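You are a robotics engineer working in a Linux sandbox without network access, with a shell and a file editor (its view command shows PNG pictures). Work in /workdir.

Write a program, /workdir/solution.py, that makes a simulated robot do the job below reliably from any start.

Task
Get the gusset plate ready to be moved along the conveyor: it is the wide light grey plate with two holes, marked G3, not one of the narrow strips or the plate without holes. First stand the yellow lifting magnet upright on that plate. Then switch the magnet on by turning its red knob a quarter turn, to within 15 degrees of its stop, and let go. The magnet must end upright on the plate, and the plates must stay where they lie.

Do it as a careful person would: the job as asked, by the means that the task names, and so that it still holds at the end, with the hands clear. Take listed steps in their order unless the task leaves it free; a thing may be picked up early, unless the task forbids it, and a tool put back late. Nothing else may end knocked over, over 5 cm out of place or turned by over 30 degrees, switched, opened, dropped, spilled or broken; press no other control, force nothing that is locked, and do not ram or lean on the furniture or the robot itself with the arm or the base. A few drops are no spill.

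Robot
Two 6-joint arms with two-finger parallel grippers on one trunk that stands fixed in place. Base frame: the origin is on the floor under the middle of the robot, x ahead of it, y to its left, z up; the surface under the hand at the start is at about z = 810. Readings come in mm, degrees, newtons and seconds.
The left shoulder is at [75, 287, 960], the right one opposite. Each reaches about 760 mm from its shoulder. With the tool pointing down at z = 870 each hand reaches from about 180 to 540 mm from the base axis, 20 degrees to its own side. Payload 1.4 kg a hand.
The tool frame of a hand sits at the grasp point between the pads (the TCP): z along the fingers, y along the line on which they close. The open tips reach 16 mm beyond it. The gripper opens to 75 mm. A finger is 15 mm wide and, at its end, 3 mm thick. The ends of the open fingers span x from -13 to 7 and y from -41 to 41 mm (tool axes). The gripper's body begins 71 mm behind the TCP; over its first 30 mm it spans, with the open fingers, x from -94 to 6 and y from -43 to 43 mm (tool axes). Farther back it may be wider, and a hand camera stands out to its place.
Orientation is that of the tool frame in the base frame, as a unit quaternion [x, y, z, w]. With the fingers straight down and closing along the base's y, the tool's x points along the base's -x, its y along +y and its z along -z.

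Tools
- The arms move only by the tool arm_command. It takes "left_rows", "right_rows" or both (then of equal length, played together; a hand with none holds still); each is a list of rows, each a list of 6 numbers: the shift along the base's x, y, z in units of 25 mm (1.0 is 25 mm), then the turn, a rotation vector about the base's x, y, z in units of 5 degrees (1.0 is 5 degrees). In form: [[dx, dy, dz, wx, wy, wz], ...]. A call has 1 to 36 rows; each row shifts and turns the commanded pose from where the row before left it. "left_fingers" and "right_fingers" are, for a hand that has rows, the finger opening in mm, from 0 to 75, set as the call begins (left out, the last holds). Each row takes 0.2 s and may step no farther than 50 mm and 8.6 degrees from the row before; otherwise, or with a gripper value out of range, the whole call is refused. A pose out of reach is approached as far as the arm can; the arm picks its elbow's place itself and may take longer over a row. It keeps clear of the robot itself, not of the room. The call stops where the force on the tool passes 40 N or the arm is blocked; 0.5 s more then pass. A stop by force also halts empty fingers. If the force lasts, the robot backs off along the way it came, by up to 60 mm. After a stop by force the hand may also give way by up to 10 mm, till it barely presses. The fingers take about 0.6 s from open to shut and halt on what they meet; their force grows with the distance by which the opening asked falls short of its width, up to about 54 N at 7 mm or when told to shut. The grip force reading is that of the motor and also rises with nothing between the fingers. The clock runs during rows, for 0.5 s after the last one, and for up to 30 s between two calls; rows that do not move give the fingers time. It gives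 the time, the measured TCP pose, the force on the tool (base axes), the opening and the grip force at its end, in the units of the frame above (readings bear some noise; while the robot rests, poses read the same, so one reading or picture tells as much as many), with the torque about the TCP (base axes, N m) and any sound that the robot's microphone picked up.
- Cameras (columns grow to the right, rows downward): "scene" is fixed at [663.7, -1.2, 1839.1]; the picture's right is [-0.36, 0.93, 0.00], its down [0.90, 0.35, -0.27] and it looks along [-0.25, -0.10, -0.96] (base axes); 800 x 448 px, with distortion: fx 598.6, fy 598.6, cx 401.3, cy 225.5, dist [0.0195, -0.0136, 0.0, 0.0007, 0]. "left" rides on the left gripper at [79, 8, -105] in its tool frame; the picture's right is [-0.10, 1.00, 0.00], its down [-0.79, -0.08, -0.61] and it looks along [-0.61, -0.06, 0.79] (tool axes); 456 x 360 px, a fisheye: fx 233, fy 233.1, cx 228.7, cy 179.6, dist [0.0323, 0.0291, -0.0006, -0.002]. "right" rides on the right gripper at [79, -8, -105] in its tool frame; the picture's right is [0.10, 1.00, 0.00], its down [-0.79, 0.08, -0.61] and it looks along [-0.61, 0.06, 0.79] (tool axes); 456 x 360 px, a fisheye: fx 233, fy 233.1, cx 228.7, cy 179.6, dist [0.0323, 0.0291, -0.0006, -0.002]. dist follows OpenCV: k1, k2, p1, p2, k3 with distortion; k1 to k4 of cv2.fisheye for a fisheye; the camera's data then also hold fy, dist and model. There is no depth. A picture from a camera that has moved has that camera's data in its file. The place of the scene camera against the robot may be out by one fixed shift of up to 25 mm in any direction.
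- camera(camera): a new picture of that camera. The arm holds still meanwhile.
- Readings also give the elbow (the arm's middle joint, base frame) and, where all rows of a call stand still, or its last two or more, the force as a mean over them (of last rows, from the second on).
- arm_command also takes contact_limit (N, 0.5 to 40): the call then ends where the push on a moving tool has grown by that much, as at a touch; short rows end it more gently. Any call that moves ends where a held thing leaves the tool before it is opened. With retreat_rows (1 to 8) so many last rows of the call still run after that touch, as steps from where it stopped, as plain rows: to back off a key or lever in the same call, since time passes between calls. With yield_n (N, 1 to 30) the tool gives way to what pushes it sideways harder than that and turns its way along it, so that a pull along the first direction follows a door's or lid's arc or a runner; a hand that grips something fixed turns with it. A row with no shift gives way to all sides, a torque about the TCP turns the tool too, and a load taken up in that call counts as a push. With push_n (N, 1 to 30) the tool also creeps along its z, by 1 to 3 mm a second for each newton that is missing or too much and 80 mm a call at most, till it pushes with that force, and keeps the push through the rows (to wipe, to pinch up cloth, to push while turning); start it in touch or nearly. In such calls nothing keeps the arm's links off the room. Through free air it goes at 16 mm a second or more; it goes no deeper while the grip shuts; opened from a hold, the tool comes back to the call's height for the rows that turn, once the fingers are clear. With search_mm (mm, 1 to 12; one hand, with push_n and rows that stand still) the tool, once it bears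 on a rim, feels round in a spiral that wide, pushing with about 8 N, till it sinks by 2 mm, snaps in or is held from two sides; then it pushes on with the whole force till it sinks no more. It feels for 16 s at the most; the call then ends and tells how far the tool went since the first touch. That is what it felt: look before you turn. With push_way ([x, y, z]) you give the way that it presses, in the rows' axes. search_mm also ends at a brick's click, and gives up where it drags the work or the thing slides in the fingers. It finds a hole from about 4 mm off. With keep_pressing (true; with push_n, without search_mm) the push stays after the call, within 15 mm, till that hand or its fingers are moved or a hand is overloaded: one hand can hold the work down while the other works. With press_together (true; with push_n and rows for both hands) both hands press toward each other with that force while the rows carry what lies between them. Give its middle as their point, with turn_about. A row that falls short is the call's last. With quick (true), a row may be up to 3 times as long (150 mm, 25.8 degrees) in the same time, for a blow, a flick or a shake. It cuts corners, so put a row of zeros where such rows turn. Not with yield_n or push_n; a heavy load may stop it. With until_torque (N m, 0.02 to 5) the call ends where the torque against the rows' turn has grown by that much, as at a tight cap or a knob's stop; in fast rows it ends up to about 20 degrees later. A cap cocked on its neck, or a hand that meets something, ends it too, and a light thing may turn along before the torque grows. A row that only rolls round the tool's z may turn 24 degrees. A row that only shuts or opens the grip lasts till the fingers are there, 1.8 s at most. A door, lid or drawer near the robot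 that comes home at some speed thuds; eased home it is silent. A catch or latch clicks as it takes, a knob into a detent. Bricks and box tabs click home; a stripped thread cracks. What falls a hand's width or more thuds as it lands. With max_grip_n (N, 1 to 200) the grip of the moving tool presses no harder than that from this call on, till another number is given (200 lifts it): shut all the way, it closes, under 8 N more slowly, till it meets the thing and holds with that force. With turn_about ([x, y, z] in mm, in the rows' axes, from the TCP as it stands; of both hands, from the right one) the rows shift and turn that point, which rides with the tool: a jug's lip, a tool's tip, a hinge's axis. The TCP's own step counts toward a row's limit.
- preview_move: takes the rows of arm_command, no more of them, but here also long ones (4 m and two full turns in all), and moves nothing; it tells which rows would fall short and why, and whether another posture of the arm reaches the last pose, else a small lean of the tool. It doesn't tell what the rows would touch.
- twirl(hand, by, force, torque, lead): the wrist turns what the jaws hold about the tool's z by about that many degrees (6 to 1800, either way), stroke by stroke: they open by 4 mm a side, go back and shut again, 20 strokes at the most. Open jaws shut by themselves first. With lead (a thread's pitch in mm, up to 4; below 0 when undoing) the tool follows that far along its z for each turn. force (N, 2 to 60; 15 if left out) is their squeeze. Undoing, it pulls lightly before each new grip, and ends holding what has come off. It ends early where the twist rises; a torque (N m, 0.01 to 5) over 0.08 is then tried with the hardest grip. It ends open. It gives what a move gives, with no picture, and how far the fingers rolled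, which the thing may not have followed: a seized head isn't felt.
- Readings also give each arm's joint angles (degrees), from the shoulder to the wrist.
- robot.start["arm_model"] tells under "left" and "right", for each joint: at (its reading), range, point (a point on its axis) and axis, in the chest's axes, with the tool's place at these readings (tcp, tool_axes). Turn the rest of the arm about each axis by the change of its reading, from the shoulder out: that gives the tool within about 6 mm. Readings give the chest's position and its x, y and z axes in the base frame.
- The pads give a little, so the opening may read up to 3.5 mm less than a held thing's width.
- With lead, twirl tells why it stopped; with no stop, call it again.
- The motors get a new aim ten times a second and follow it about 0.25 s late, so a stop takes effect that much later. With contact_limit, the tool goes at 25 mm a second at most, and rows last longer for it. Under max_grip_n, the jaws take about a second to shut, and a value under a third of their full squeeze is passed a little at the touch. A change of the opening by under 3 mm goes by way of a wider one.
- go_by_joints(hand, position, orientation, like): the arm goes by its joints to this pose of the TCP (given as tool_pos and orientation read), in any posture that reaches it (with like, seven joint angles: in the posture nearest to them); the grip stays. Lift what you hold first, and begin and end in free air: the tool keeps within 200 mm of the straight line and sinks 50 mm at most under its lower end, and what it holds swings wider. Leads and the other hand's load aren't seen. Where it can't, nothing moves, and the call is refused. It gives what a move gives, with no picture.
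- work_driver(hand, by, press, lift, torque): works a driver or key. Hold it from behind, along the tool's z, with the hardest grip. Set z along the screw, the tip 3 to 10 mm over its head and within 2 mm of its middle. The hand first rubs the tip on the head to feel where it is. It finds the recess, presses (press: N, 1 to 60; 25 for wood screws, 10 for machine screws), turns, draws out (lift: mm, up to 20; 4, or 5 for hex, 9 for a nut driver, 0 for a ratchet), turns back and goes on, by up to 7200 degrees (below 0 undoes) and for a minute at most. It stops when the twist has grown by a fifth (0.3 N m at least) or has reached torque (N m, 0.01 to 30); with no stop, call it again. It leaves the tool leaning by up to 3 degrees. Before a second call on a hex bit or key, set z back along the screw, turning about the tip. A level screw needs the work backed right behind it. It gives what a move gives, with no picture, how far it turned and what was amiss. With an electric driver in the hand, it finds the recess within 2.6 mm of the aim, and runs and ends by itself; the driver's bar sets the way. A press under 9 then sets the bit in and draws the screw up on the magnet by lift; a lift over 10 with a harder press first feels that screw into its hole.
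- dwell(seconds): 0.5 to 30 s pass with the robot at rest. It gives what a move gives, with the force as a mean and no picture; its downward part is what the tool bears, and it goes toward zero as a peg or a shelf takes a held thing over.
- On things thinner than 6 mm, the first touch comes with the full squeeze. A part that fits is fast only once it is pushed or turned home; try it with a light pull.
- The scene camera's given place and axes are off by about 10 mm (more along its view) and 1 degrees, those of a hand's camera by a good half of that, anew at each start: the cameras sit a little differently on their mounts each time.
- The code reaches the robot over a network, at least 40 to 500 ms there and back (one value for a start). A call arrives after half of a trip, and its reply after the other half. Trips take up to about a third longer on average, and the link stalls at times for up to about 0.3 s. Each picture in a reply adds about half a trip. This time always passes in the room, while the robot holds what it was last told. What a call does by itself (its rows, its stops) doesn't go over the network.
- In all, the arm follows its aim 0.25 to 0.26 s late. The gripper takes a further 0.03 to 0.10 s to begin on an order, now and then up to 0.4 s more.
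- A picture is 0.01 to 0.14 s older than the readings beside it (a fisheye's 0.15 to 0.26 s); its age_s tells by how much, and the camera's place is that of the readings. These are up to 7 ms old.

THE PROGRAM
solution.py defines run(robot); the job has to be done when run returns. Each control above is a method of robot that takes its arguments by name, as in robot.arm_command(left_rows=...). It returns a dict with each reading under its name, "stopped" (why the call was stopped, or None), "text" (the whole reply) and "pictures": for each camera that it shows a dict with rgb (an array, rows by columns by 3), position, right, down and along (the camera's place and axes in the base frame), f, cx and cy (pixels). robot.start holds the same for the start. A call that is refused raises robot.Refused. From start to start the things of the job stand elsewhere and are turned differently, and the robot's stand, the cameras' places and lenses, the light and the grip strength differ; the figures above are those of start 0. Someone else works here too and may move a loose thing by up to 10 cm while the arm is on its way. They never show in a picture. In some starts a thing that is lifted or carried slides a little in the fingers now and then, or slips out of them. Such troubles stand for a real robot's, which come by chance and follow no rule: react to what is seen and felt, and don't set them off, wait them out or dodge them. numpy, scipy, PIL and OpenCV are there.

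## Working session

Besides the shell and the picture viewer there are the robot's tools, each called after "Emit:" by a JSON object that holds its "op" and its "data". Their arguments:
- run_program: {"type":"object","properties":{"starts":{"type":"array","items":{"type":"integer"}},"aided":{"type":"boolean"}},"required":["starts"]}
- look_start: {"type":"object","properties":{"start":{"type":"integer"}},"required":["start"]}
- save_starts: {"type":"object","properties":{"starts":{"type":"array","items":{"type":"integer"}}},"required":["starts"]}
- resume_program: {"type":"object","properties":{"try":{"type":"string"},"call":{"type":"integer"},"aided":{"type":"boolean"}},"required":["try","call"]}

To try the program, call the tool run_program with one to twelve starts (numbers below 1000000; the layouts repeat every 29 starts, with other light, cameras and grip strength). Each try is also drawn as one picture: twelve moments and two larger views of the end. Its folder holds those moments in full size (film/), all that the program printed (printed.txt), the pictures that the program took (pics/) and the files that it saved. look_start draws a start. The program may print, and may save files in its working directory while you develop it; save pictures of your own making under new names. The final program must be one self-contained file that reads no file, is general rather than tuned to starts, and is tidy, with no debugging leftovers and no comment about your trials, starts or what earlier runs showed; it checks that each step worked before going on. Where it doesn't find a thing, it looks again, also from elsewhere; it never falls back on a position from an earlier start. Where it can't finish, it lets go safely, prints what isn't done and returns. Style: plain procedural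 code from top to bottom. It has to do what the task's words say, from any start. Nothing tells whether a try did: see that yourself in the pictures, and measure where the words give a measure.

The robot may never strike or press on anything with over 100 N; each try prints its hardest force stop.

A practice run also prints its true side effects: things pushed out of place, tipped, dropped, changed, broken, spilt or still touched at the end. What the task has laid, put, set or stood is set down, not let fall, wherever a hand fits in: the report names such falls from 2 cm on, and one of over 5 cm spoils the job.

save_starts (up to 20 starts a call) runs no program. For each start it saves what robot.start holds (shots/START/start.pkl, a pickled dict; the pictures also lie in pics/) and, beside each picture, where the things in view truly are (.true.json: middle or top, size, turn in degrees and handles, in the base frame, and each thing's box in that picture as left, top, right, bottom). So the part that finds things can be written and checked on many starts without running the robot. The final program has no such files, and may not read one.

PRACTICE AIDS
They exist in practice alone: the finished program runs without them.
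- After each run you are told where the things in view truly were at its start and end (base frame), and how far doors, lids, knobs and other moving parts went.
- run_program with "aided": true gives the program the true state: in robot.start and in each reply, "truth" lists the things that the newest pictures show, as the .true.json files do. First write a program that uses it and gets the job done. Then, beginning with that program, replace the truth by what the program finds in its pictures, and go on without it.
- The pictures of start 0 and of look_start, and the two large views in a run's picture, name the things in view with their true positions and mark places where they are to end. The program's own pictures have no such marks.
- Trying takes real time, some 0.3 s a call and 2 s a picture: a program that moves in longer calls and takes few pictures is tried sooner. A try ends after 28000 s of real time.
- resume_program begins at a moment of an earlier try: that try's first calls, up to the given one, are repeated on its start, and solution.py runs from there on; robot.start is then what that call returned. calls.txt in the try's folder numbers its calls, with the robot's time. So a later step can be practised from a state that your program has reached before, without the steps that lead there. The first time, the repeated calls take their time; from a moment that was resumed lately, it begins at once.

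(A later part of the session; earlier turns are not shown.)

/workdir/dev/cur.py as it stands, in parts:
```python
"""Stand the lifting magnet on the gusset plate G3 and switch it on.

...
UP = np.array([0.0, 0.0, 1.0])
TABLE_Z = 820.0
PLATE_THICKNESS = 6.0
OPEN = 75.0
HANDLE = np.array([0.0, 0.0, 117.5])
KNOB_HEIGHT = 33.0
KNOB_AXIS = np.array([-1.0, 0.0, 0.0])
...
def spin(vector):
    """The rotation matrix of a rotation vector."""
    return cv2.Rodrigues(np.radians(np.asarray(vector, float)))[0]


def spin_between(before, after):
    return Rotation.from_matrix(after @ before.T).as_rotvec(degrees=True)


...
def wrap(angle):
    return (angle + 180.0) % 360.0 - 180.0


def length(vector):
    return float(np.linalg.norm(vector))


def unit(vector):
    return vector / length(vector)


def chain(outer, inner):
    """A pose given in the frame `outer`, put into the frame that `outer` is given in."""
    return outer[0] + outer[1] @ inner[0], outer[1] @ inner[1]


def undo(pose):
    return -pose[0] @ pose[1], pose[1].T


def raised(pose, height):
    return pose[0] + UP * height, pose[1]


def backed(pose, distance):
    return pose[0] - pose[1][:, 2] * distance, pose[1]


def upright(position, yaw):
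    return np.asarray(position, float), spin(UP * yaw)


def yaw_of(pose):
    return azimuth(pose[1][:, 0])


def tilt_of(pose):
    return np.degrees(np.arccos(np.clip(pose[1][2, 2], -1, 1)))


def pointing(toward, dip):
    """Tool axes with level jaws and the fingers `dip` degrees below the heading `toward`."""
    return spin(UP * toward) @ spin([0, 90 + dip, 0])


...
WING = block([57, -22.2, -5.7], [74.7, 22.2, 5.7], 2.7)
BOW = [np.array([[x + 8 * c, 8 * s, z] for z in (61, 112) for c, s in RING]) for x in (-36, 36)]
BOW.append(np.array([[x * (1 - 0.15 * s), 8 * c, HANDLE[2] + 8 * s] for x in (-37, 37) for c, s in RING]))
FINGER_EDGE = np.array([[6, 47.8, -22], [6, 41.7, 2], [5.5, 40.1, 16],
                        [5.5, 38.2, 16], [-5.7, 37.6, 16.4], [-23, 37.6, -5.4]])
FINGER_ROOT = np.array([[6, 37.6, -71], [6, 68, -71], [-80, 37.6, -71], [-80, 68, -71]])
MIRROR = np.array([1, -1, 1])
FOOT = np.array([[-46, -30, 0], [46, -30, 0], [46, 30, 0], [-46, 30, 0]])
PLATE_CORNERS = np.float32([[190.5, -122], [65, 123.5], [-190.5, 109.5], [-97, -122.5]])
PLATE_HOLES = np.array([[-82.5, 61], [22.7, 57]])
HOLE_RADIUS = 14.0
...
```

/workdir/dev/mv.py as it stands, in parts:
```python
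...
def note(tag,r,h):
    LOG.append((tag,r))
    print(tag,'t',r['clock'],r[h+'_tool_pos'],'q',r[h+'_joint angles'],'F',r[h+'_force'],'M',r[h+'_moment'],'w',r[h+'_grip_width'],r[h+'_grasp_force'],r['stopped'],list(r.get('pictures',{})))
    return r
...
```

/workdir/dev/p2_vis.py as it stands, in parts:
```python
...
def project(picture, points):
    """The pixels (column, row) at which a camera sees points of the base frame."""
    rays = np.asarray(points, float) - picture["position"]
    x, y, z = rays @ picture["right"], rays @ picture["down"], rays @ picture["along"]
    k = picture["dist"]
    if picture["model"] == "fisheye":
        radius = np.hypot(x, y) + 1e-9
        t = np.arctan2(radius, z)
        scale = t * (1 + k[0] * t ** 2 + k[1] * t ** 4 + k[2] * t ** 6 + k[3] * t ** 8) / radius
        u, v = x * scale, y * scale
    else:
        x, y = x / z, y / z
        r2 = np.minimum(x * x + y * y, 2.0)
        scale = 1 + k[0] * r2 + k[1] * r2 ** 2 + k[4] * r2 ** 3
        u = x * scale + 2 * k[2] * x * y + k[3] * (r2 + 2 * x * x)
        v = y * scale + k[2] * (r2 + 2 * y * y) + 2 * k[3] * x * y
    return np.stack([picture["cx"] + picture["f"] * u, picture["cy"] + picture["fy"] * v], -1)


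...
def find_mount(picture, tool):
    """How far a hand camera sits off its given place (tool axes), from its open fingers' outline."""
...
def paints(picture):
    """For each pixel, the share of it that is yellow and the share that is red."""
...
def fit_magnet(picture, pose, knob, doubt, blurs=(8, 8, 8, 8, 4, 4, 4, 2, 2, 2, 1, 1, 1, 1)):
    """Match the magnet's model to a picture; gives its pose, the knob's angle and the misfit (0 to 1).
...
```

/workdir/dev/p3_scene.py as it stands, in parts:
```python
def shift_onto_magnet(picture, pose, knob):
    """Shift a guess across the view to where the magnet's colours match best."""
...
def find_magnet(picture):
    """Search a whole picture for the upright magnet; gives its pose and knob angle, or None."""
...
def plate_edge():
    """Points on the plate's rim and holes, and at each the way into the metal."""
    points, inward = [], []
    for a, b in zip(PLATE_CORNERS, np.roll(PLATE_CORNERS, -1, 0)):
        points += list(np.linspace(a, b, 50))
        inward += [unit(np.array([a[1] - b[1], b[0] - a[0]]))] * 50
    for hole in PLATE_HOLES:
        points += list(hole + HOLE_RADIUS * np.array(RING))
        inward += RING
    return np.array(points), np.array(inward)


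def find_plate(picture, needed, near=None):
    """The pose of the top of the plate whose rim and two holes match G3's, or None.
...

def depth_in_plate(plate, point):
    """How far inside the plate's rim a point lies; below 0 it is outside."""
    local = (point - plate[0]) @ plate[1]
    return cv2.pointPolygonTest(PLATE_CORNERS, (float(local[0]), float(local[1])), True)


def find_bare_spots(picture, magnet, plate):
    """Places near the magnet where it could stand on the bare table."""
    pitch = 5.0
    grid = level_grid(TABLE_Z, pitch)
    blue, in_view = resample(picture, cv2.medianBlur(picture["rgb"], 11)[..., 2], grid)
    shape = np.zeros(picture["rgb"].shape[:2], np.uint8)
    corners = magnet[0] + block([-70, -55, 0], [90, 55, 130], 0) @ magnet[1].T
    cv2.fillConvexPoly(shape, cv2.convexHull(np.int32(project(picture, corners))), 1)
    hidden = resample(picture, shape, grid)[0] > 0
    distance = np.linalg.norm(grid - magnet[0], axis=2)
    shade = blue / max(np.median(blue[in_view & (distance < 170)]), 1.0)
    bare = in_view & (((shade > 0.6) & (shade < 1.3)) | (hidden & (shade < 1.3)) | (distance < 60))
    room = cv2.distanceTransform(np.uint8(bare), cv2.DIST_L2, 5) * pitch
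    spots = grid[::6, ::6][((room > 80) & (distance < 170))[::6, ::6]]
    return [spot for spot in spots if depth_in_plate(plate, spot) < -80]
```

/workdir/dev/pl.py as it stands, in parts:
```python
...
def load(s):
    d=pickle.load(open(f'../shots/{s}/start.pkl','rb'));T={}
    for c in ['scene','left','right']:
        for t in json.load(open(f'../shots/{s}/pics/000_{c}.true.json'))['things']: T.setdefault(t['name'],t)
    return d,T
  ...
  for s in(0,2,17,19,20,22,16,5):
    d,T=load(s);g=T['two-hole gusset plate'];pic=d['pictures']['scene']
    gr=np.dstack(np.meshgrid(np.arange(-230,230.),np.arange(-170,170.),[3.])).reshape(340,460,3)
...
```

View /workdir/dev/c.png

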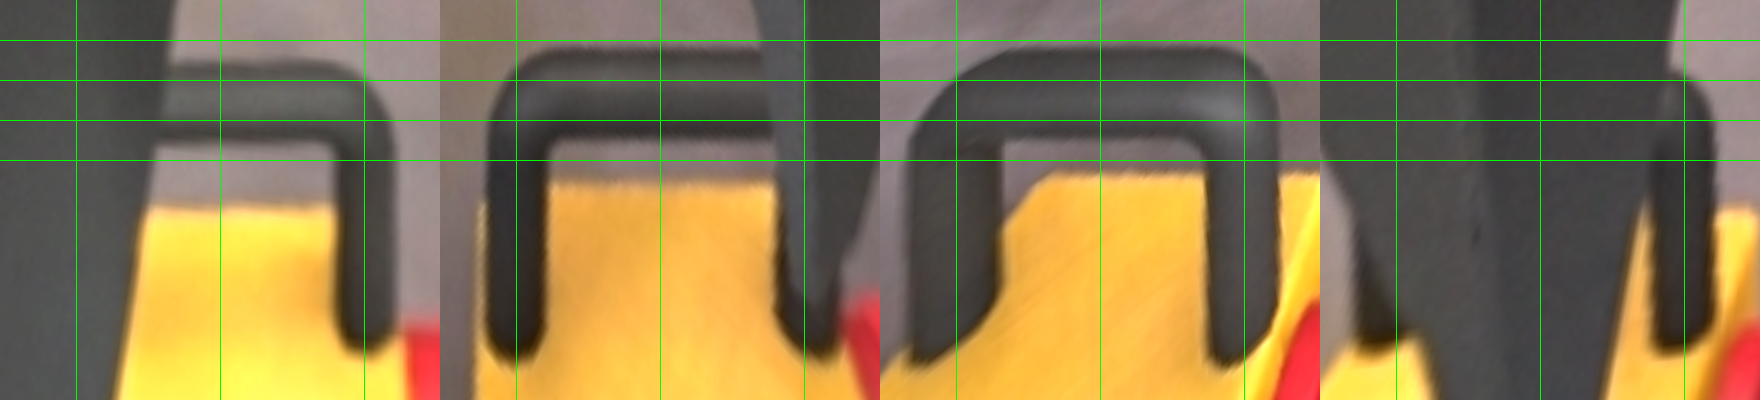

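```bash
cd /workdir/dev; python3 - <<'E'
s=open('p1_geo.py').read()
s=s.replace('117.5','115.0').replace('(61, 112)','(61, 108)').replace('8 * c, HANDLE[2] + 8 * s]','7.5 * c, HANDLE[2] + 7.5 * s]')
open('p1_geo.py','w').write(s)
s=open('p3_scene.py').read()
a=s.index('def depth_in_plate(');b=s.index('def find_bare_spots')
s=s[:a]+'''def depth_in_plate(plate, points):
    """How far inside the plate's rim points lie; below 0 they are outside."""
    local = ((points - plate[0]) @ plate[1])[..., :2]
    return np.min([(local - a) @ inward for a, _, inward in PLATE_SIDES], axis=0)


'''+s[b:]
s=s.replace('''    for a, b in zip(PLATE_CORNERS, np.roll(PLATE_CORNERS, -1, 0)):
        points += list(np.linspace(a, b, 50))
        inward += [unit(np.array([a[1] - b[1], b[0] - a[0]]))] * 50
''','''    for a, b, normal in PLATE_SIDES:
        points += list(np.linspace(a, b, 50))
        inward += [normal] * 50
''')
open('p3_scene.py','w').write(s)
s=open('p1_geo.py').read()
s=s.replace('PLATE_CORNERS = np.float32','PLATE_CORNERS = np.array').replace('PLATE_HOLES =','''PLATE_SIDES = [(a, b, unit(np.array([a[1] - b[1], b[0] - a[0]])))
               for a, b in zip(PLATE_CORNERS, np.roll(PLATE_CORNERS, -1, 0))]
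PLATE_HOLES =''')
open('p1_geo.py','w').write(s)
E
cat > p4_arm.py <<'E'
# The arms. Their six angles: swing, shoulder, elbow, and the wrist's pitch, yaw and roll.

HANDS = ("left", "right")
ARM_BASE = {"left": np.array([60.0, 300.0, 960.0]), "right": np.array([60.0, -300.0, 960.0])}
JOINT_AXES = np.array([[0, 0, 1], [0, 1, 0], [0, 1, 0], [0, 1, 0], [0, 0, 1], [1, 0, 0]])
LINKS = np.array([[20, 0, 0], [0, 0, 264], [245, 0, 60], [74, 0, 0], [0, 0, 0], [166.3, 0, -44]])
LOWEST = np.array([-120, -60, 30, -87, -85, -117])
HIGHEST = np.array([120, 112, 168, 87, 85, 117])
STIFFNESS = np.array([80, 80, 80, 40, 15, 15])  # N m a radian
FRICTION = np.array([0.3, 0.4, 0.4, 0.4, 0.2, 0.2])  # degrees by which a moving joint trails
PARKED = {"left": np.array([20, -18, 125, 58, 0, 0]), "right": np.array([-20, -18, 125, 58, 0, 0])}
SAFE_Z = TABLE_Z + 185


def arm_pose(hand, angles):
    """The tool's pose, and the lever (mm) that a weight in the fingers has on each joint."""
    position, axes, joints = ARM_BASE[hand], np.eye(3), []
    for axis, link, angle in zip(JOINT_AXES, LINKS, angles):
        joints.append((position, axes @ axis))
        axes = axes @ spin(axis * angle)
        position = position + axes @ link
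    levers = np.array([np.cross(axis, position - point)[2] for point, axis in joints])
    return (position, axes @ spin([0, 90, 0])), levers


def arm_angles(hand, pose):
    """The angles for a tool pose, or for arrays of poses. Out of reach, the elbow is straight."""
    position, axes = pose
    wrist = position + axes @ [LINKS[5, 2], 0, -LINKS[5, 0]] - ARM_BASE[hand]
    swing = np.arctan2(wrist[..., 1], wrist[..., 0])
    cos, sin = np.cos(swing)[..., None], np.sin(swing)[..., None]
    outward = cos * axes[..., 0, :] + sin * axes[..., 1, :]
    sideways = cos * axes[..., 1, :] - sin * axes[..., 0, :]
    pitch = np.arctan2(-axes[..., 2, 2], outward[..., 2])
    yaw = np.arcsin(np.clip(sideways[..., 2], -1, 1))
    top = np.sin(pitch)[..., None] * outward + np.cos(pitch)[..., None] * axes[..., 2, :]
    roll = np.arctan2(top[..., 1], -top[..., 0])
    out = np.hypot(wrist[..., 0], wrist[..., 1]) - LINKS[0, 0] - LINKS[3, 0] * np.cos(pitch)
    up = wrist[..., 2] + LINKS[3, 0] * np.sin(pitch)
    upper, fore = length(LINKS[1]), length(LINKS[2])
    bend = np.arccos(np.clip((out ** 2 + up ** 2 - upper ** 2 - fore ** 2) / (2 * upper * fore), -1, 1))
    shoulder = np.arctan2(out, up) - np.arctan2(fore * np.sin(bend), upper + fore * np.cos(bend))
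    elbow = bend + np.arctan2(LINKS[2, 2], LINKS[2, 0])
    return np.degrees(np.stack([swing, shoulder, elbow, pitch + np.pi / 2 - shoulder - elbow, yaw, roll], -1))


def strain(hand, pose, spare=0.0):
    """0 for an easy pose, more near the joints' ends, and endless within `spare` degrees of them."""
    angles = arm_angles(hand, pose)
    room = np.minimum(angles - LOWEST, HIGHEST - angles)
    return np.where(room < spare, np.inf, 3 * np.maximum(0, 1 - room / 30) ** 2).sum(-1)


def tool_pose(rig, hand):
    reading = rig["reading"]
    return np.array(reading[hand + "_tool_pos"]), Rotation.from_quat(reading[hand + "_orientation"]).as_matrix()


def opening(rig, hand):
    return rig["reading"][hand + "_grip_width"]


def set_fingers(rig, hand, width, force=200):
    rig["reading"] = rig["robot"].arm_command(
        max_grip_n=force, **{hand + "_rows": [[0] * 6], hand + "_fingers": float(width)})
    if opening(rig, hand) < width - 4:
        rig["reading"] = rig["robot"].dwell(seconds=1.0)


def follow(rig, hand, path, load=None):
    """Go through a list of joint angles, aiming beyond them by what the load and friction take away.

    `load` is the weight (N) that the hand is to bear at the end. Tells whether it ran without a stop.
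    """
    arm = rig[hand]
    path = [arm_angles(hand, tool_pose(rig, hand))] + [np.clip(angles, LOWEST, HIGHEST) for angles in path]
    loads = np.linspace(arm["load"], arm["load"] if load is None else load, len(path))
    lead, aims = arm["lead"], []
    for before, angles, weight in zip(path[:1] + path, path, loads):
        lead = np.clip(lead + 2 * (angles - before), -FRICTION, FRICTION)
        sag = np.degrees(weight * arm_pose(hand, angles)[1] / 1000 / STIFFNESS)
        aims.append(arm_pose(hand, angles + lead + sag)[0])
    rows = []
    for before, after in zip(aims, aims[1:]):
        row = np.concatenate([(after[0] - before[0]) / 25, spin_between(before[1], after[1]) / 5])
        parts = int(max(length(row[:3]), length(row[3:])) / 1.65) + 1
        rows += [(row / parts).tolist()] * parts
    for first in range(0, len(rows), 36):
        rig["reading"] = rig["robot"].arm_command(**{hand + "_rows": rows[first:first + 36]})
        if rig["reading"]["stopped"]:
            break
    arm["load"] = loads[-1]
    arm["lead"] = np.clip(lead + path[-1] - arm_angles(hand, tool_pose(rig, hand)), -FRICTION, FRICTION)
    DBG('follow', hand, len(rows), 'err', tool_pose(rig, hand)[0] - arm_pose(hand, path[-1])[0][0], arm_angles(hand, tool_pose(rig, hand)) - path[-1], 'load', arm['load'], 'F', rig['reading'][hand + '_force'], 'w', opening(rig, hand))
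    return not rig["reading"]["stopped"]


def eased(count):
    """Shares of the way, one a row, for a move that starts and ends gently."""
    return (1 - np.cos(np.linspace(0, np.pi, int(count) + 3)[1:])) / 2


def glide(rig, hand, goal, pace=15.0):
    """Move the tool in a straight line, by about `pace` mm a row."""
    position, axes = tool_pose(rig, hand)
    shift, turn = goal[0] - position, spin_between(axes, goal[1])
    shares = eased(max(length(shift), 3 * length(turn)) / pace)
    return follow(rig, hand, [arm_angles(hand, (position + s * shift, spin(s * turn) @ axes)) for s in shares])


def settle(rig, hand, goal, within):
    """Glide to a pose, and correct until the reading is close to it."""
    for _ in range(4):
        if not glide(rig, hand, goal):
            return False
        if length(tool_pose(rig, hand)[0] - goal[0]) < within:
            break
    return True


def travel(rig, hand, goal):
    """Take the empty hand to a pose, above the height of the magnet."""
    start = tool_pose(rig, hand)
    if start[0][2] < SAFE_Z - 20 and not glide(rig, hand, raised(start, SAFE_Z - start[0][2]), 22):
        return False
    above = raised(goal, max(0.0, SAFE_Z - goal[0][2]))
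    first, last = arm_angles(hand, tool_pose(rig, hand)), arm_angles(hand, above)
    path = []
    for share in eased(max(length(above[0] - start[0]) / 28, np.abs(last - first).max() / 5)):
        pose = arm_pose(hand, first + share * (last - first))[0]
        path.append(arm_angles(hand, raised(pose, max(0.0, SAFE_Z - pose[0][2]))))
    return follow(rig, hand, path) and (goal[0][2] > SAFE_Z - 5 or glide(rig, hand, goal))


def park(rig, hand):
    home = arm_pose(hand, PARKED[hand])[0]
    return length(tool_pose(rig, hand)[0] - home[0]) < 30 or travel(rig, hand, home)


# Looking

def take_picture(rig, camera):
    """A new picture, with the camera's place corrected and the magnet's colours marked."""
    picture = dict(rig["robot"].camera(camera=camera)["pictures"][camera], fingers=[])
    if camera == "scene":
        picture["position"] = picture["position"] + rig["scene_shift"]
    else:
        position, axes = tool_pose(rig, camera)
        picture["position"] = picture["position"] + axes @ rig[camera]["mount"]
        finger = np.vstack([FINGER_EDGE, FINGER_ROOT]) - [0, (OPEN - opening(rig, camera)) / 2, 0]
        picture["fingers"] = [position + finger @ axes.T, position + (finger * MIRROR) @ axes.T]
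    picture["paints"] = paints(picture)
    return picture


def calibrate(rig, hand, first):
    """Settle where a hand's camera sits, from two pictures with different things behind the fingers."""
    second = find_mount(take_picture(rig, hand), tool_pose(rig, hand))
    DBG('mount', hand, first, second)
    if length(first[0] - second[0]) < 3:
        rig[hand]["mount"] = (first[0] + second[0]) / 2
    else:
        rig[hand]["mount"] = max(first, second, key=lambda found: found[1])[0]


def look_at_magnet(rig, hand, pose, knob, roughly=False):
    """The magnet's pose and knob angle as a hand sees them, or None if it isn't about where expected."""
    picture = take_picture(rig, hand)
    fits = []
    if not roughly:
        fits.append(fit_magnet(picture, pose, knob, [10, 10, 10, 2, 2, 3, 20]))
    if roughly or fits[0][2] > 0.04:
        guess = shift_onto_magnet(picture, pose, knob)
        fits += [fit_magnet(picture, guess, angle, [30, 30, 30, 4, 4, 20, 30]) for angle in (5, 45, 85)]
    pose, knob, misfit = min(fits, key=lambda fit: fit[2])
    DBG_LOOK(rig, hand, pose, knob, misfit)
    return (pose, knob) if misfit < 0.1 else None


def survey(rig):
    """With the hands out of the way, find the magnet, the plate and bare places on the table."""
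    for hand in HANDS:
        park(rig, hand)
    picture = take_picture(rig, "scene")
    magnet, sighted = find_magnet(picture), rig.pop("sighted", None)
    if magnet is not None and sighted is not None:
        shift = (sighted - magnet[0][0]) * [1, 1, 0]
        if length(rig["scene_shift"] + shift) < 70:
            rig["scene_shift"] = rig["scene_shift"] + shift
            picture["position"] = picture["position"] + shift
            magnet = (magnet[0][0] + shift, magnet[0][1]), magnet[1]
    plate = find_plate(picture, 0.5)
    for hand, position, toward in (("right", [400, -270, 1090], 10), ("left", [340, 180, 1060], -15),
                                   ("right", [350, -150, 1060], 25), ("left", [430, 60, 1090], -35)):
        if magnet is not None and plate is not None:
            break
        if travel(rig, hand, (np.array(position, float), pointing(toward, 72))):
            close_up, overview = take_picture(rig, hand), take_picture(rig, "scene")
            magnet = magnet or find_magnet(overview) or find_magnet(close_up)
            plate = plate or find_plate(overview, 0.5) or find_plate(close_up, 0.45)
        park(rig, hand)
    if magnet is None or plate is None:
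        return magnet and magnet[0], plate, []
    return magnet[0], plate, find_bare_spots(picture, magnet[0], plate)


E
cat > p5_job.py <<'E'
# Planning. A grasp is a tool pose in the magnet's frame.

WEIGHT = 11.0
CARRY_HEIGHT = 28.0
LEANS = list(itertools.product((180, 0), (25, 32, 40, 48, 56, 65, 75, 85), (-40, -26, -13, 0, 13, 26, 40)))
GRASPS = [chain((HANDLE, spin([side, 0, 0])), (np.array([1, 0, -6]), pointing(toward, dip)))
          for toward, dip, side in LEANS]
GRASP_COSTS = np.array([((dip - 62) / 25) ** 2 + (side / 25) ** 2 + 0.3 * (toward == 0) for toward, dip, side in LEANS])
MOVE_COST = 7.0


def lookout(grasp):
    """Where the hand stands to look at the magnet before and after a grasp of its handle."""
    position = grasp[0] + grasp[1] @ [50, 0, -85]
    return np.array([position[0], position[1], SAFE_Z - TABLE_Z]), grasp[1]


def knob_grasp(roll, flat=False):
    """The slanted hand at the knob, rolled about its axis; with `flat` the pads keep clear of the hub."""
    return chain((UP * KNOB_HEIGHT, spin(KNOB_AXIS * roll)), (np.array([77 if flat else 70, 0, 2]), pointing(180, 45)))


def strains(hand, spots, yaws, grasps, spare):
    """The strain of each grasp, with the magnet standing on each spot at each yaw."""
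    turns = np.array([spin(UP * yaw) for yaw in yaws])
    positions = np.einsum("yij,gj->ygi", turns, [g[0] for g in grasps]) + np.array(spots)[:, None, None]
    return strain(hand, (positions, np.einsum("yij,gjk->ygik", turns, [g[1] for g in grasps])), spare)


def handle_costs(hand, spots, yaws):
    stages = (GRASPS, [raised(g, CARRY_HEIGHT) for g in GRASPS], [lookout(g) for g in GRASPS])
    return np.max([strains(hand, spots, yaws, grasps, 6) for grasps in stages], 0) + GRASP_COSTS / 2


def knob_costs(hand, spots, yaws, spare):
    grasps = [knob_grasp(-35), knob_grasp(35), backed(knob_grasp(0), 130)]
    return strains(hand, spots, yaws, grasps, spare).max(-1)


def goal_costs(plate, spots, yaws, spare):
    """How badly each spot and yaw suits: the whole foot on the plate, near its middle, the knob in reach."""
    feet = np.array(spots)[:, None, None] + np.array([FOOT @ spin(UP * yaw).T for yaw in yaws])
    rim = depth_in_plate(plate, feet).min(-1)
    off_middle = np.linalg.norm((np.array(spots) - plate[0])[:, :2], axis=1)[:, None]
    reach = np.min([knob_costs(hand, spots, yaws, spare) for hand in HANDS], 0)
    return np.where(rim > 4 + 2 * spare, off_middle / 8 + np.maximum(0, 30 - rim) / 8 + reach, np.inf)


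def carry_path(hand, grasp, start, spot, yaw):
    """Tool poses that carry the raised magnet to above a spot, turning it whichever way the arm can."""
    short = wrap(yaw - yaw_of(start))
    for turn in (short, short - np.copysign(360, short)):
        count = int(max(length(spot - start[0]) / 16, abs(turn) / 5)) + 2
        path = [chain(upright(start[0] + s * (spot - start[0]) + UP * CARRY_HEIGHT, yaw_of(start) + s * turn), grasp)
                for s in np.linspace(0, 1, count)]
        if all(np.isfinite(strain(hand, pose)) for pose in path):
            return path
    return None


def plate_spots(plate):
    grid = np.mgrid[-100:101:20, -100:101:20, 0:1].reshape(3, -1).T + plate[0]
    return list(grid[depth_in_plate(plate, grid) > 42])


def plan_move(magnet, plate, bare_spots):
    """The next move of the magnet: (hand, grasp, spot, yaw), or None.

    Where no single grasp gets it onto the plate with its knob toward a hand, the move turns it on the table.
    """
    spots = plate_spots(plate) + bare_spots + [magnet[0]]
    yaws = np.arange(0, 360, 15)
    handling = {hand: handle_costs(hand, spots, yaws) for hand in HANDS}
    detour = np.linalg.norm(np.array(spots) - magnet[0], axis=1)[:, None] / 150
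    detour[-1] += 1.0
    rest = goal_costs(plate, spots, yaws, 6)
    for _ in range(2):
        onward = [(cost + (cost + rest[..., None]).min((0, 1))).min(-1) for cost in handling.values()]
        rest = np.minimum(rest, MOVE_COST + detour + np.min(onward, 0))
    totals = np.array([handle_costs(hand, [magnet[0]], [yaw_of(magnet)]) + handling[hand] + rest[..., None]
                       for hand in HANDS])
    for index in np.argsort(totals, axis=None)[:500]:
        h, s, y, g = np.unravel_index(index, totals.shape)
        if np.isfinite(totals[h, s, y, g]) and carry_path(HANDS[h], GRASPS[g], magnet, spots[s], yaws[y]):
            DBG('plan', HANDS[h], LEANS[g], magnet[0], '%.0f ->' % yaw_of(magnet), spots[s], yaws[y], 'plate', plate[0], 'cost %.1f rest %.1f' % (totals[h, s, y, g], rest[s, y]))
            return HANDS[h], GRASPS[g], spots[s], yaws[y]
    return None


def well_placed(magnet, plate, slack):
    """Whether the magnet is on the plate with its knob in reach, within `slack` of as central as can be."""
    if not np.isfinite(goal_costs(plate, [magnet[0]], [yaw_of(magnet)], 0)).all():
        return False
    spots = plate_spots(plate)
    best = spots[goal_costs(plate, spots, np.arange(0, 360, 15), 6).min(1).argmin()]
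    return length((magnet[0] - plate[0])[:2]) < length(best - plate[0]) + slack


# Moving the magnet

def holds_handle(rig, hand):
    return 9 < opening(rig, hand) < 24


def confirm_magnet(rig, hand, expected, knob):
    """Look from close by; gives the magnet's pose and knob angle if it stands where the survey had it."""
    seen = look_at_magnet(rig, hand, expected, knob, roughly=True)
    if seen is None:
        return None
    rig["sighted"] = seen[0][0]
    moved = length((seen[0][0] - expected[0])[:2]) > 28 or abs(wrap(yaw_of(seen[0]) - yaw_of(expected))) > 15
    return None if moved else seen


def handle_pose(magnet, grasp):
    """The tool's pose for a grasp. The handle is round, so the magnet's seen tilt is left out of the axes."""
    return chain(magnet, grasp)[0], spin(UP * yaw_of(magnet)) @ grasp[1]


def close_in(rig, hand, seen, aim, within):
    """Bring the tool to the pose `aim(magnet)`, looking again after each move; None if the magnet got away."""
    for _ in range(4):
        before = seen[0]
        if not settle(rig, hand, aim(before), 0.7 * within):
            return None
        seen = look_at_magnet(rig, hand, *seen)
        if seen is None or length(seen[0][0] - before[0]) > 25:
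            return None
        miss = length(tool_pose(rig, hand)[0] - aim(seen[0])[0])
        if miss < within:
            break
    return seen if miss < 2.5 * within else None


def change_load(rig, hand, load):
    """Take up the magnet's weight or hand it over, without moving the tool."""
    return follow(rig, hand, [arm_angles(hand, tool_pose(rig, hand))] * 7, load)


def carry(rig, hand, path):
    """Follow a carrying path in short legs, checking the hold after each."""
    for leg in np.array_split(np.arange(1, len(path)), (len(path) + 8) // 10):
        if not follow(rig, hand, [arm_angles(hand, path[i]) for i in leg]) or not holds_handle(rig, hand):
            return False
    return True


def set_down(rig, hand):
    """Lower the held magnet until it stands, then open the fingers."""
    arm = rig[hand]
    if arm["load"] and holds_handle(rig, hand):
        tool = tool_pose(rig, hand)
        glide(rig, hand, raised(tool, min(0.0, arm["rest_z"] - tool[0][2])), 5)
        change_load(rig, hand, 0.0)
        for _ in range(6):
            tool = tool_pose(rig, hand)
            if not glide(rig, hand, raised(tool, -8), 5) or tool[0][2] - tool_pose(rig, hand)[0][2] < 3:
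                break
    arm["load"] = 0.0
    set_fingers(rig, hand, OPEN)


def withdraw(rig, hand):
    """Draw the open fingers back from the magnet."""
    glide(rig, hand, raised(backed(tool_pose(rig, hand), 65), 10))


def lift_and_carry(rig, hand, grasp, seen, spot, yaw, plate):
    """Grip the handle and bring the magnet to above a spot, following the plate if that is moved meanwhile."""
    set_fingers(rig, hand, 0)
    if not holds_handle(rig, hand):
        return False
    tool = tool_pose(rig, hand)
    start = upright(tool[0] - spin(UP * yaw_of(seen[0])) @ grasp[0], yaw_of(seen[0]))
    was_on_plate, goes_on_plate = (int(depth_in_plate(plate, place) > 0) for place in (start[0], spot))
    step = (goes_on_plate - was_on_plate) * PLATE_THICKNESS
    spot = np.array([spot[0], spot[1], start[0][2] + step])
    rig[hand]["rest_z"] = tool[0][2] + step
    path = carry_path(hand, grasp, start, spot, yaw)
    if path is None:
        return False
    held = chain(undo(tool), seen[0])
    if not (change_load(rig, hand, WEIGHT) and settle(rig, hand, path[0], 8) and holds_handle(rig, hand)):
        return False
    look_at_magnet(rig, hand, chain(tool_pose(rig, hand), held), seen[1])
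    if not carry(rig, hand, path):
        return False
    now = find_plate(take_picture(rig, "scene"), 0.45, near=plate) if goes_on_plate else None
    if now is not None and length(now[0] - plate[0]) > 15:
        onward = carry_path(hand, grasp, upright(spot, yaw), spot + now[0] - plate[0], yaw)
        if onward is not None:
            path = onward
            if not carry(rig, hand, path):
                return False
    look_at_magnet(rig, hand, chain(tool_pose(rig, hand), held), seen[1])
    return True


def move_magnet(rig, magnet, plate, hand, grasp, spot, yaw):
    """Carry out one planned move. What came of it is left to the next survey."""
    if not travel(rig, hand, chain(magnet, lookout(grasp))):
        return
    seen = confirm_magnet(rig, hand, magnet, 0.0)
    if seen is None:
        return
    spot = spot + (seen[0][0] - magnet[0]) * [1, 1, 0]
    if carry_path(hand, grasp, seen[0], spot, yaw) is None:
        return
    del rig["sighted"]
    seen = close_in(rig, hand, seen, lambda pose: backed(handle_pose(pose, grasp), 40), 10)
    seen = seen and close_in(rig, hand, seen, lambda pose: handle_pose(pose, grasp), 3.5)
    if seen is not None:
        lift_and_carry(rig, hand, grasp, seen, spot, yaw, plate)
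        set_down(rig, hand)
    withdraw(rig, hand)


# Switching it on

def turn_knob(rig, magnet):
    """Turn the knob to its stop in short strokes; gives its angle as seen after letting go, or None.

    The jaws take the wing by its ends while it lies rather level, and by its faces once it is steep,
    so the hand never rolls far enough to meet the plate.
    """
    hand = min(HANDS, key=lambda hand: knob_costs(hand, [magnet[0]], [yaw_of(magnet)], 0).item())
    if not travel(rig, hand, chain(magnet, backed(knob_grasp(0), 130))):
        return None
    seen = confirm_magnet(rig, hand, magnet, 0.0)
    if seen is None or tilt_of(seen[0]) > 15:
        return None
    del rig["sighted"]
    set_fingers(rig, hand, 58)
    for stroke in range(8):
        if seen is None or seen[1] > 85:
            break
        flat = seen[1] > 50
        roll = seen[1] - (90 if flat else 28)
        grasp = knob_grasp(roll, flat)
        if stroke == 0 or flat:
            seen = close_in(rig, hand, seen, lambda pose: chain(pose, (grasp[0] + [28, 0, 16], grasp[1])), 8)
        seen = seen and close_in(rig, hand, seen, lambda pose: chain(pose, grasp), 3)
        if seen is None:
            break
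        set_fingers(rig, hand, 0, force=20)
        angle = min(93 - seen[1], 40 if flat else 30) if opening(rig, hand) > 6 else 0.0
        position, axes = tool_pose(rig, hand)
        glide(rig, hand, (position, spin(seen[0][1] @ KNOB_AXIS * angle) @ axes))
        set_fingers(rig, hand, 58)
        seen = look_at_magnet(rig, hand, seen[0], min(seen[1] + angle, 90))
    withdraw(rig, hand)
    set_fingers(rig, hand, OPEN)
    seen = seen and look_at_magnet(rig, hand, *seen)
    return seen and seen[1]


def do_job(rig):
    """Survey, do the next step and survey again, until all is done; gives what isn't done, or None."""
    mounts = {hand: find_mount(rig["reading"]["pictures"][hand], tool_pose(rig, hand)) for hand in HANDS}
    for hand in HANDS:
        park(rig, hand)
        calibrate(rig, hand, mounts[hand])
    switched_on, misses = False, 0
    for turn in range(16):
        magnet, plate, bare_spots = survey(rig)
        if magnet is None or plate is None:
            misses += 1
            if misses == 3:
                return "the upright magnet was not found" if magnet is None else "plate G3 was not found"
            continue
        on_plate = depth_in_plate(plate, magnet[0] + FOOT @ magnet[1].T).min() > 0
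        magnet = upright([*magnet[0][:2], TABLE_Z + on_plate * PLATE_THICKNESS], yaw_of(magnet))
        DBG('survey', magnet[0], '%.0f' % yaw_of(magnet), plate[0], 'shift', rig['scene_shift'], 'on', on_plate)
        if switched_on:
            return None if on_plate else "the magnet is switched on but no longer stands wholly on the plate"
        if well_placed(magnet, plate, 35 if turn < 8 else np.inf):
            switched_on = (turn_knob(rig, magnet) or 0.0) > 81
            continue
        move = plan_move(magnet, plate, bare_spots)
        if move is None:
            return "the magnet is not on the plate and not switched on: no way to move it is in reach"
        move_magnet(rig, magnet, plate, *move)
    return "the magnet is not switched on" if on_plate else "the magnet is not on the plate and not switched on"


def run(robot):
    rig = dict(robot=robot, reading=robot.start, scene_shift=np.zeros(3))
    for hand in HANDS:
        rig[hand] = dict(mount=np.zeros(3), lead=np.zeros(6), load=0.0, rest_z=0.0)
    undone = do_job(rig)
    print("Done: the magnet stands on plate G3 and is switched on." if undone is None else f"Not done: {undone}.")
E
cat > x_dbg.py <<'E'


import pickle
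np.set_printoptions(precision=1,suppress=True,linewidth=250)
LOG=[];LAST={};OUT=[]
def DBG(*a): OUT.append(' '.join(['%5.1f'%LAST.get('clock',0)]+[' '.join(str(x).split()) for x in a]))
def _tr(n): return next((t for t in LAST.get('truth',[]) if t['name']==n),None)
def DBG_LOOK(rig,h,M,k,e):
    m=_tr('lifting magnet');kk=_tr('magnet knob');T=chain(undo(M),tool_pose(rig,h))
    LOG.append(('fit',dict(hand=h,pose=M,knob=k,e=e,mount=rig[h]['mount']),None))
    DBG('  look',M[0]+M[1][:,2]*63,'yaw %.0f'%yaw_of(M),'tilt %.0f knob %.0f fit %.3f'%(tilt_of(M),k,e),'tcp in M',T[0],*(['| true',m['centre'],wrap(m['yaw']-90),m['tilt'],kk and kk['now']] if m else []))
_run=run
def run(robot):
    class P:
        start=robot.start;Refused=robot.Refused
        def __getattr__(s,n):
            def f(**kw):
                r=getattr(robot,n)(**kw);LOG.append((n,kw,r));LAST.update(r)
                if n!='camera':
                    x=[l for l in r['text'].split('\n') if not l.startswith(('left_','right_','clock','chest')) and 'allow' not in l]
                    if x or r['stopped']: DBG('!!',r['stopped'],x)
                    for h in HANDS:
                        if h+'_fingers' in kw: DBG('fingers',h,kw[h+'_fingers'],r[h+'_grip_width'],r[h+'_grasp_force'],r[h+'_tool_pos'])
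                return r
            return f
    LOG.append(('start',{},robot.start))
    try: _run(P())
    finally:
        pickle.dump(LOG,open('log.pkl','wb'));open('dbg.txt','w').write('\n'.join(OUT)+'\n')
E
cat > mk.sh <<'E'
cd /workdir/dev
cat p1_geo.py p2_vis.py p3_scene.py p4_arm.py p5_job.py x_dbg.py > cur.py
if [ "$1" = final ]; then cat p1_geo.py p2_vis.py p3_scene.py p4_arm.py p5_job.py | grep -v '^ *DBG' > ../solution.py; else cp cur.py ../solution.py; fi
E
sh mk.sh; cat > t_plan.py <<'E'
from pl import *
import cur,time
d=load(1)[0]
for h in HANDS:
    P=tool_pose(dict(reading=d),h);q=arm_angles(h,P);print(q,d[h+'_joint angles'],arm_pose(h,q)[0][0]-P[0],arm_pose(h,PARKED[h])[0][0])
q=np.array([20,30,80,30,-40,70.]);print(arm_angles('left',arm_pose('left',q)[0]))
for s in range(29):
    d,T=load(s);pic=dict(d['pictures']['scene'],fingers=[]);pic['paints']=paints(pic);m=find_magnet(pic)[0]
    sh=(T['lifting magnet']['centre']-m[0])*[1,1,0];pic['position']=pic['position']+sh;m=(m[0]+sh,m[1]);p=find_plate(pic,.5);b=find_bare_spots(pic,m,p)
    OUT.clear();t=time.time()
    for i in range(4):
        if well_placed(m,p,35):break
        mv=plan_move(m,p,b)
        if mv is None: print('NONE');break
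        m=upright(mv[2],mv[3])
    print(s,'%.1fs'%(time.time()-t),*[o[10:].split(' plate')[0]+o[o.index(' cost'):] for o in OUT],[round(knob_costs(h,[m[0]],[yaw_of(m)],0).item(),1) for h in HANDS],round(length(m[0]-p[0])),sep=' |')
E
python3 t_plan.py | sed 's/\.[0-9 ] / /g; s/ 82[06]\.* *\]/]/g'
```

```text
[-9  4 89 86 -0 -8.9] [9.0, 4.6, 0.0, 89.3, 86.9, 89.7, 8.9] [-393   62   -4.8] [-240  190  939.5]
[-0 26 93 59  0 -0.3] [-0.3, 26.7, 0.0, 93.3, 59.7, 89.8, -0.2] [-510    2  111.2] [-240 -190  939.5]
[ 20 30. 170 30. -40 70.]
0 |1.2s | left (180, 56, 0) [420. 21.] 112 -> [420. 20.] 180 cost 7 rest 7 | right (180, 56, 0) [420. 20.] 180 -> [ 560 -347] 180 cost 0 rest 0 |[inf, 0.0] |0
1 |0.5s | left (180, 25, 0) [505. 146.] 155 -> [ 577 -136] 135 cost 2 rest 0 |[0.0, inf] |0
2 |1.3s | left (0, 40, -13) [529. 36.] 30 -> [510. 20.] 285 cost 9 rest 8 | right (180, 56, 26) [510. 20.] -75 -> [ 622 -284] 210 cost 1 rest 0 |[inf, 0.0] |0
3 |0.9s | left (180, 56, -26) [549. 111.] 88 -> [510. 50.] 165 cost 9 rest 8 | right (180, 48, -13) [510. 50.] 165 -> [ 599 -193] 180 cost 0 rest 0 |[inf, 0.0] |0
4 |0.5s | right (180, 65, -26) [419. 94.] 158 -> [ 515. -255] 180 cost 1 rest 0 |[inf, 0.0] |0
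5 |0.4s | left (180, 25, 0) [533. 120.] 114 -> [ 566 -142] 135 cost 2 rest 0 |[0.0, inf] |0
6 |1.0s | left (180, 65, -13) [425. 121.] 76 -> [450. 80.] 165 cost 9 rest 7 | right (180, 56, -13) [450. 80.] 165 -> [ 584 -198] 180 cost 0 rest 0 |[inf, 0.0] |0
7 |0.3s | right (180, 85, -26) [360. 42.] 131 -> [ 527 -274] 150 cost 3 rest 0 |[inf, 0.1] |0
8 |0.5s | right (180, 65, -40) [432. 124.] 137 -> [ 620 -154] 165 cost 3 rest 0 |[inf, 0.0] |0
9 |0.4s | right (180, 85, -40) [465. 177.] 123 -> [ 554 -279] 150 cost 5 rest 0 |[inf, 0.0] |0
10 |0.8s | left (180, 48, -13) [480. 39.] 90 -> [510. 20.] 180 cost 8 rest 7 | right (180, 48, 0) [510. 20.] 180 -> [ 631 -249] 180 cost 0 rest 0 |[inf, 0.0] |0
11 |0.4s | left (180, 25, 40) [545. 134.] 140 -> [ 556 -223.] 165 cost 5 rest 0 |[inf, 0.0] |0
12 |0.9s | left (0, 40, 0) [543. 219.] 44 -> [510. 80.] 285 cost 10 rest 9 | right (180, 48, 26) [510. 80.] -75 -> [ 658. -184] 210 cost 1 rest 0 |[inf, 0.0] |0
13 |0.8s | left (180, 56, -13) [473. 207.] 114 -> [510. 80.] 180 cost 9 rest 8 | right (180, 48, -13) [510. 80.] 180 -> [ 605 -244] 165 cost 0 rest 0 |[inf, 0.0] |0
14 |0.4s | left (180, 25, 0) [432. 187.] 132 -> [ 521 -223] 135 cost 3 rest 0 |[0.2, inf] |0
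15 |0.8s | left (0, 65, -13) [367. 129.] 39 -> [390. 140.] 315 cost 9 rest 8 | right (180, 65, 26) [390. 140.] -45 -> [ 584 -162] 225 cost 1 rest 0 |[inf, 0.0] |0
16 |0.8s | left (180, 56, 0) [489. 183.] 137 -> [510. 140.] 195 cost 8 rest 8 | right (180, 40, -13) [510. 140.] -165 -> [ 680 -218] 180 cost 1 rest 0 |[inf, 0.0] |0
17 |0.9s | left (180, 48, -26) [484. -58.] 75 -> [510. -40.] 150 cost 10 rest 9 | right (180, 32, -13) [510. -40.] 150 -> [ 718. -234] 180 cost 1 rest 0 |[inf, 0.0] |0
18 |0.8s | left (180, 56, -13) [431. 149.] 106 -> [420. 110.] 180 cost 8 rest 7 | right (180, 56, -13) [420. 110.] 180 -> [ 543 -291] 195 cost 0 rest 0 |[inf, 0.0] |0
19 |1.0s | left (180, 56, -26) [480. 65.] 71 -> [480. 50.] 165 cost 9 rest 7 | right (180, 56, -13) [480. 50.] 165 -> [ 563 -185] 195 cost 0 rest 0 |[inf, 0.0] |0
20 |0.9s | left (0, 40, -13) [543. 176.] 52 -> [510. 50.] 285 cost 13 rest 10 | right (180, 32, 26) [510. 50.] -75 -> [ 709 -163] 195 cost 2 rest 0 |[inf, 0.0] |0
21 |1.1s | left (0, 48, 0) [516. 178.] 32 -> [450. 80.] 285 cost 9 rest 8 | right (180, 48, 13) [450. 80.] -75 -> [ 591 -230] 180 cost 0 rest 0 |[inf, 0.0] |0
22 |0.5s | left (180, 32, -26) [466. 75.] 85 -> [ 487 -233] 120 cost 7 rest 3 |[0.3, inf] |28
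23 |1.0s | left (180, 56, -13) [515. 95.] 89 -> [480. 50.] 165 cost 8 rest 7 | right (180, 56, -13) [480. 50.] 165 -> [ 575 -257] 180 cost 0 rest 0 |[inf, 0.0] |0
24 |1.0s | left (180, 56, -13) [469. 112.] 85 -> [450. 110.] 180 cost 8 rest 8 | right (180, 40, 0) [450. 110.] 180 -> [ 659 -244] 195 cost 0 rest 0 |[inf, 0.0] |0
25 |1.0s | left (0, 56, 0) [500. 188.] 29 -> [450. 80.] 285 cost 9 rest 8 | right (180, 48, 13) [450. 80.] -75 -> [ 525 -266] 180 cost 0 rest 0 |[inf, 0.0] |0
26 |0.5s | right (180, 65, -40) [444. 167.] 139 -> [ 598 -164] 165 cost 3 rest 0 |[inf, 0.0] |0
27 |1.0s | left (180, 56, -13) [421. 150.] 92 -> [450. 110.] 180 cost 8 rest 7 | right (180, 48, -13) [450. 110.] 180 -> [ 540 -242] 180 cost 0 rest 0 |[inf, 0.0] |0
28 |0.5s | left (180, 25, 0) [433. 102.] 103 -> [ 529 -206] 135 cost 6 rest 3 |[0.0, inf] |28
```

```bash
cd /workdir/dev; python3 - <<'E'
s=open('p4_arm.py').read()
s=s.replace('[245, 0, 60]','[-60, 0, 245]').replace('bend + np.arctan2(LINKS[2, 2], LINKS[2, 0])','bend - np.arctan2(LINKS[2, 0], LINKS[2, 2])')
open('p4_arm.py','w').write(s)
s=open('p5_job.py').read()
s=s.replace('''GRASP_COSTS = np.array([((dip - 62) / 25) ** 2 + (side / 25) ** 2 + 0.3 * (toward == 0) for toward, dip, side in LEANS])
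MOVE_COST = 7.0''','''GRASP_COSTS = np.array([((dip - 60) / 24) ** 2 + 3 * (dip < 30) + (side / 20) ** 2 + 0.3 * (toward == 0)
                        for toward, dip, side in LEANS])
MOVE_COST = 3.5''')
open('p5_job.py','w').write(s)
E
sh mk.sh; python3 t_plan.py > o.txt; head -3 o.txt; tail -n +4 o.txt | sed -E 's/\[[^]]*\]//g; s/ +/ /g' | cut -c1-150; python3 -c "
from cur import *
for q in([20,-18,125,58,0,0],[25,-22,122,65,0,0],[25,-25,120,68,0,0]): print(arm_pose('left',np.array(q))[0][0],q[1]+q[2]+q[3]-90)"
```

```text
[-9.   4.6 89.4 86.9 -0.4 -8.9] [9.0, 4.6, 0.0, 89.3, 86.9, 89.7, 8.9] [-190.1   30.1  286.7] [  10.   281.8 1177.1]
[-0.3 26.7 93.3 59.7  0.2 -0.3] [-0.3, 26.7, 0.0, 93.3, 59.7, 89.8, -0.2] [-198.     0.9  283.1] [  10.  -281.8 1177.1]
[ 20.  30.  80. 120. -40.  70.]
0 |1.1s | left (180, 56, 0) 112 -> 180 cost 3.7 rest 3.6 | right (180, 56, 0) 180 -> 165 cost 0.1 rest 0.0 | |0
1 |0.5s | left (180, 32, -13) 155 -> 135 cost 2.9 rest 0.0 | |0
2 |1.1s | left (0, 40, -13) 30 -> 285 cost 7.1 rest 5.4 | right (180, 56, 26) -75 -> 195 cost 1.7 rest 0.0 | |0
3 |0.9s | left (180, 56, -26) 88 -> 165 cost 6.5 rest 4.7 | right (180, 48, -13) 165 -> 210 cost 0.7 rest 0.0 | |0
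4 |0.6s | right (180, 56, -26) 158 -> 180 cost 1.7 rest 0.0 | |0
5 |0.5s | left (180, 32, 0) 114 -> 135 cost 2.4 rest 0.0 | |0
6 |1.0s | left (180, 65, -13) 76 -> 165 cost 6.1 rest 4.5 | right (180, 56, -13) 165 -> 180 cost 0.7 rest 0.0 | |0
7 |0.7s | left (180, 56, 0) 131 -> 180 cost 4.0 rest 4.0 | right (180, 48, 0) 180 -> 180 cost 0.3 rest 0.0 | |0
8 |0.9s | left (180, 56, 0) 137 -> 195 cost 4.1 rest 4.0 | right (180, 48, 0) -165 -> 195 cost 0.4 rest 0.0 | |0
9 |1.0s | left (180, 56, 0) 123 -> 195 cost 4.4 rest 4.3 | right (180, 48, 0) -165 -> 210 cost 0.4 rest 0.0 | |0
10 |0.8s | left (180, 48, -13) 90 -> 180 cost 4.7 rest 4.0 | right (180, 48, 0) 180 -> 180 cost 0.3 rest 0.0 | |0
11 |1.0s | left (180, 56, 0) 140 -> 195 cost 4.5 rest 4.3 | right (180, 48, 0) -165 -> 210 cost 0.3 rest 0.0 | |0
12 |0.9s | left (0, 40, 0) 44 -> 285 cost 7.6 rest 6.4 | right (180, 48, 26) -75 -> 210 cost 2.0 rest 0.0 | |0
13 |0.8s | left (180, 48, 0) 114 -> 195 cost 5.5 rest 4.8 | right (180, 48, 0) -165 -> 195 cost 0.3 rest 0.0 | |0
14 |0.9s | left (180, 56, 0) 132 -> 195 cost 4.4 rest 4.4 | right (180, 48, 0) -165 -> 195 cost 0.4 rest 0.0 | |0
15 |0.9s | left (0, 56, -13) 39 -> 285 cost 6.9 rest 4.9 | right (180, 56, 13) -75 -> 225 cost 0.6 rest 0.0 | |0
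16 |0.9s | left (180, 56, 0) 137 -> 195 cost 5.2 rest 5.2 | right (180, 40, -13) -165 -> 180 cost 1.4 rest 0.0 | |0
17 |0.8s | left (180, 48, -26) 75 -> 165 cost 7.6 rest 5.5 | right (180, 32, 0) 165 -> 180 cost 1.7 rest 0.0 | |0
18 |0.9s | left (180, 48, 0) 106 -> 195 cost 4.6 rest 4.0 | right (180, 48, 0) -165 -> 195 cost 0.2 rest 0.0 | |0
19 |1.0s | left (180, 56, -26) 71 -> 165 cost 6.4 rest 4.1 | right (180, 56, -13) 165 -> 180 cost 0.5 rest 0.0 | |0
20 |1.0s | left (0, 40, -13) 52 -> 285 cost 10.2 rest 7.6 | right (180, 32, 26) -75 -> 195 cost 3.2 rest 0.0 | |0
21 |1.1s | left (0, 48, 0) 32 -> 285 cost 5.7 rest 5.1 | right (180, 48, 13) -75 -> 210 cost 0.8 rest 0.0 | |0
22 |0.9s | left (180, 56, -13) 85 -> 180 cost 4.8 rest 4.0 | right (180, 48, 0) 180 -> 180 cost 0.4 rest 0.0 | |0
23 |1.0s | left (180, 48, -13) 89 -> 180 cost 5.2 rest 4.1 | right (180, 48, 0) 180 -> 165 cost 0.3 rest 0.0 | |0
24 |1.0s | left (180, 56, -13) 85 -> 180 cost 5.3 rest 4.4 | right (180, 40, 0) 180 -> 195 cost 0.8 rest 0.0 | |0
25 |1.1s | left (0, 48, 0) 29 -> 285 cost 5.7 rest 5.1 | right (180, 48, 13) -75 -> 180 cost 0.8 rest 0.0 | |0
26 |1.1s | left (180, 56, 0) 139 -> 195 cost 4.3 rest 4.2 | right (180, 48, 0) -165 -> 210 cost 0.4 rest 0.0 | |0
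27 |0.9s | left (180, 56, -13) 92 -> 180 cost 5.1 rest 4.4 | right (180, 48, 0) 180 -> 180 cost 0.4 rest 0.0 | |0
28 |0.8s | left (180, 48, 0) 103 -> 195 cost 4.3 rest 3.9 | right (180, 48, 0) -165 -> 195 cost 0.2 rest 0.0 | |0
[  10.   281.8 1177.1] 75
[  -4.1  270.1 1201.6] 75
[ -17.   264.1 1209.5] 73
```

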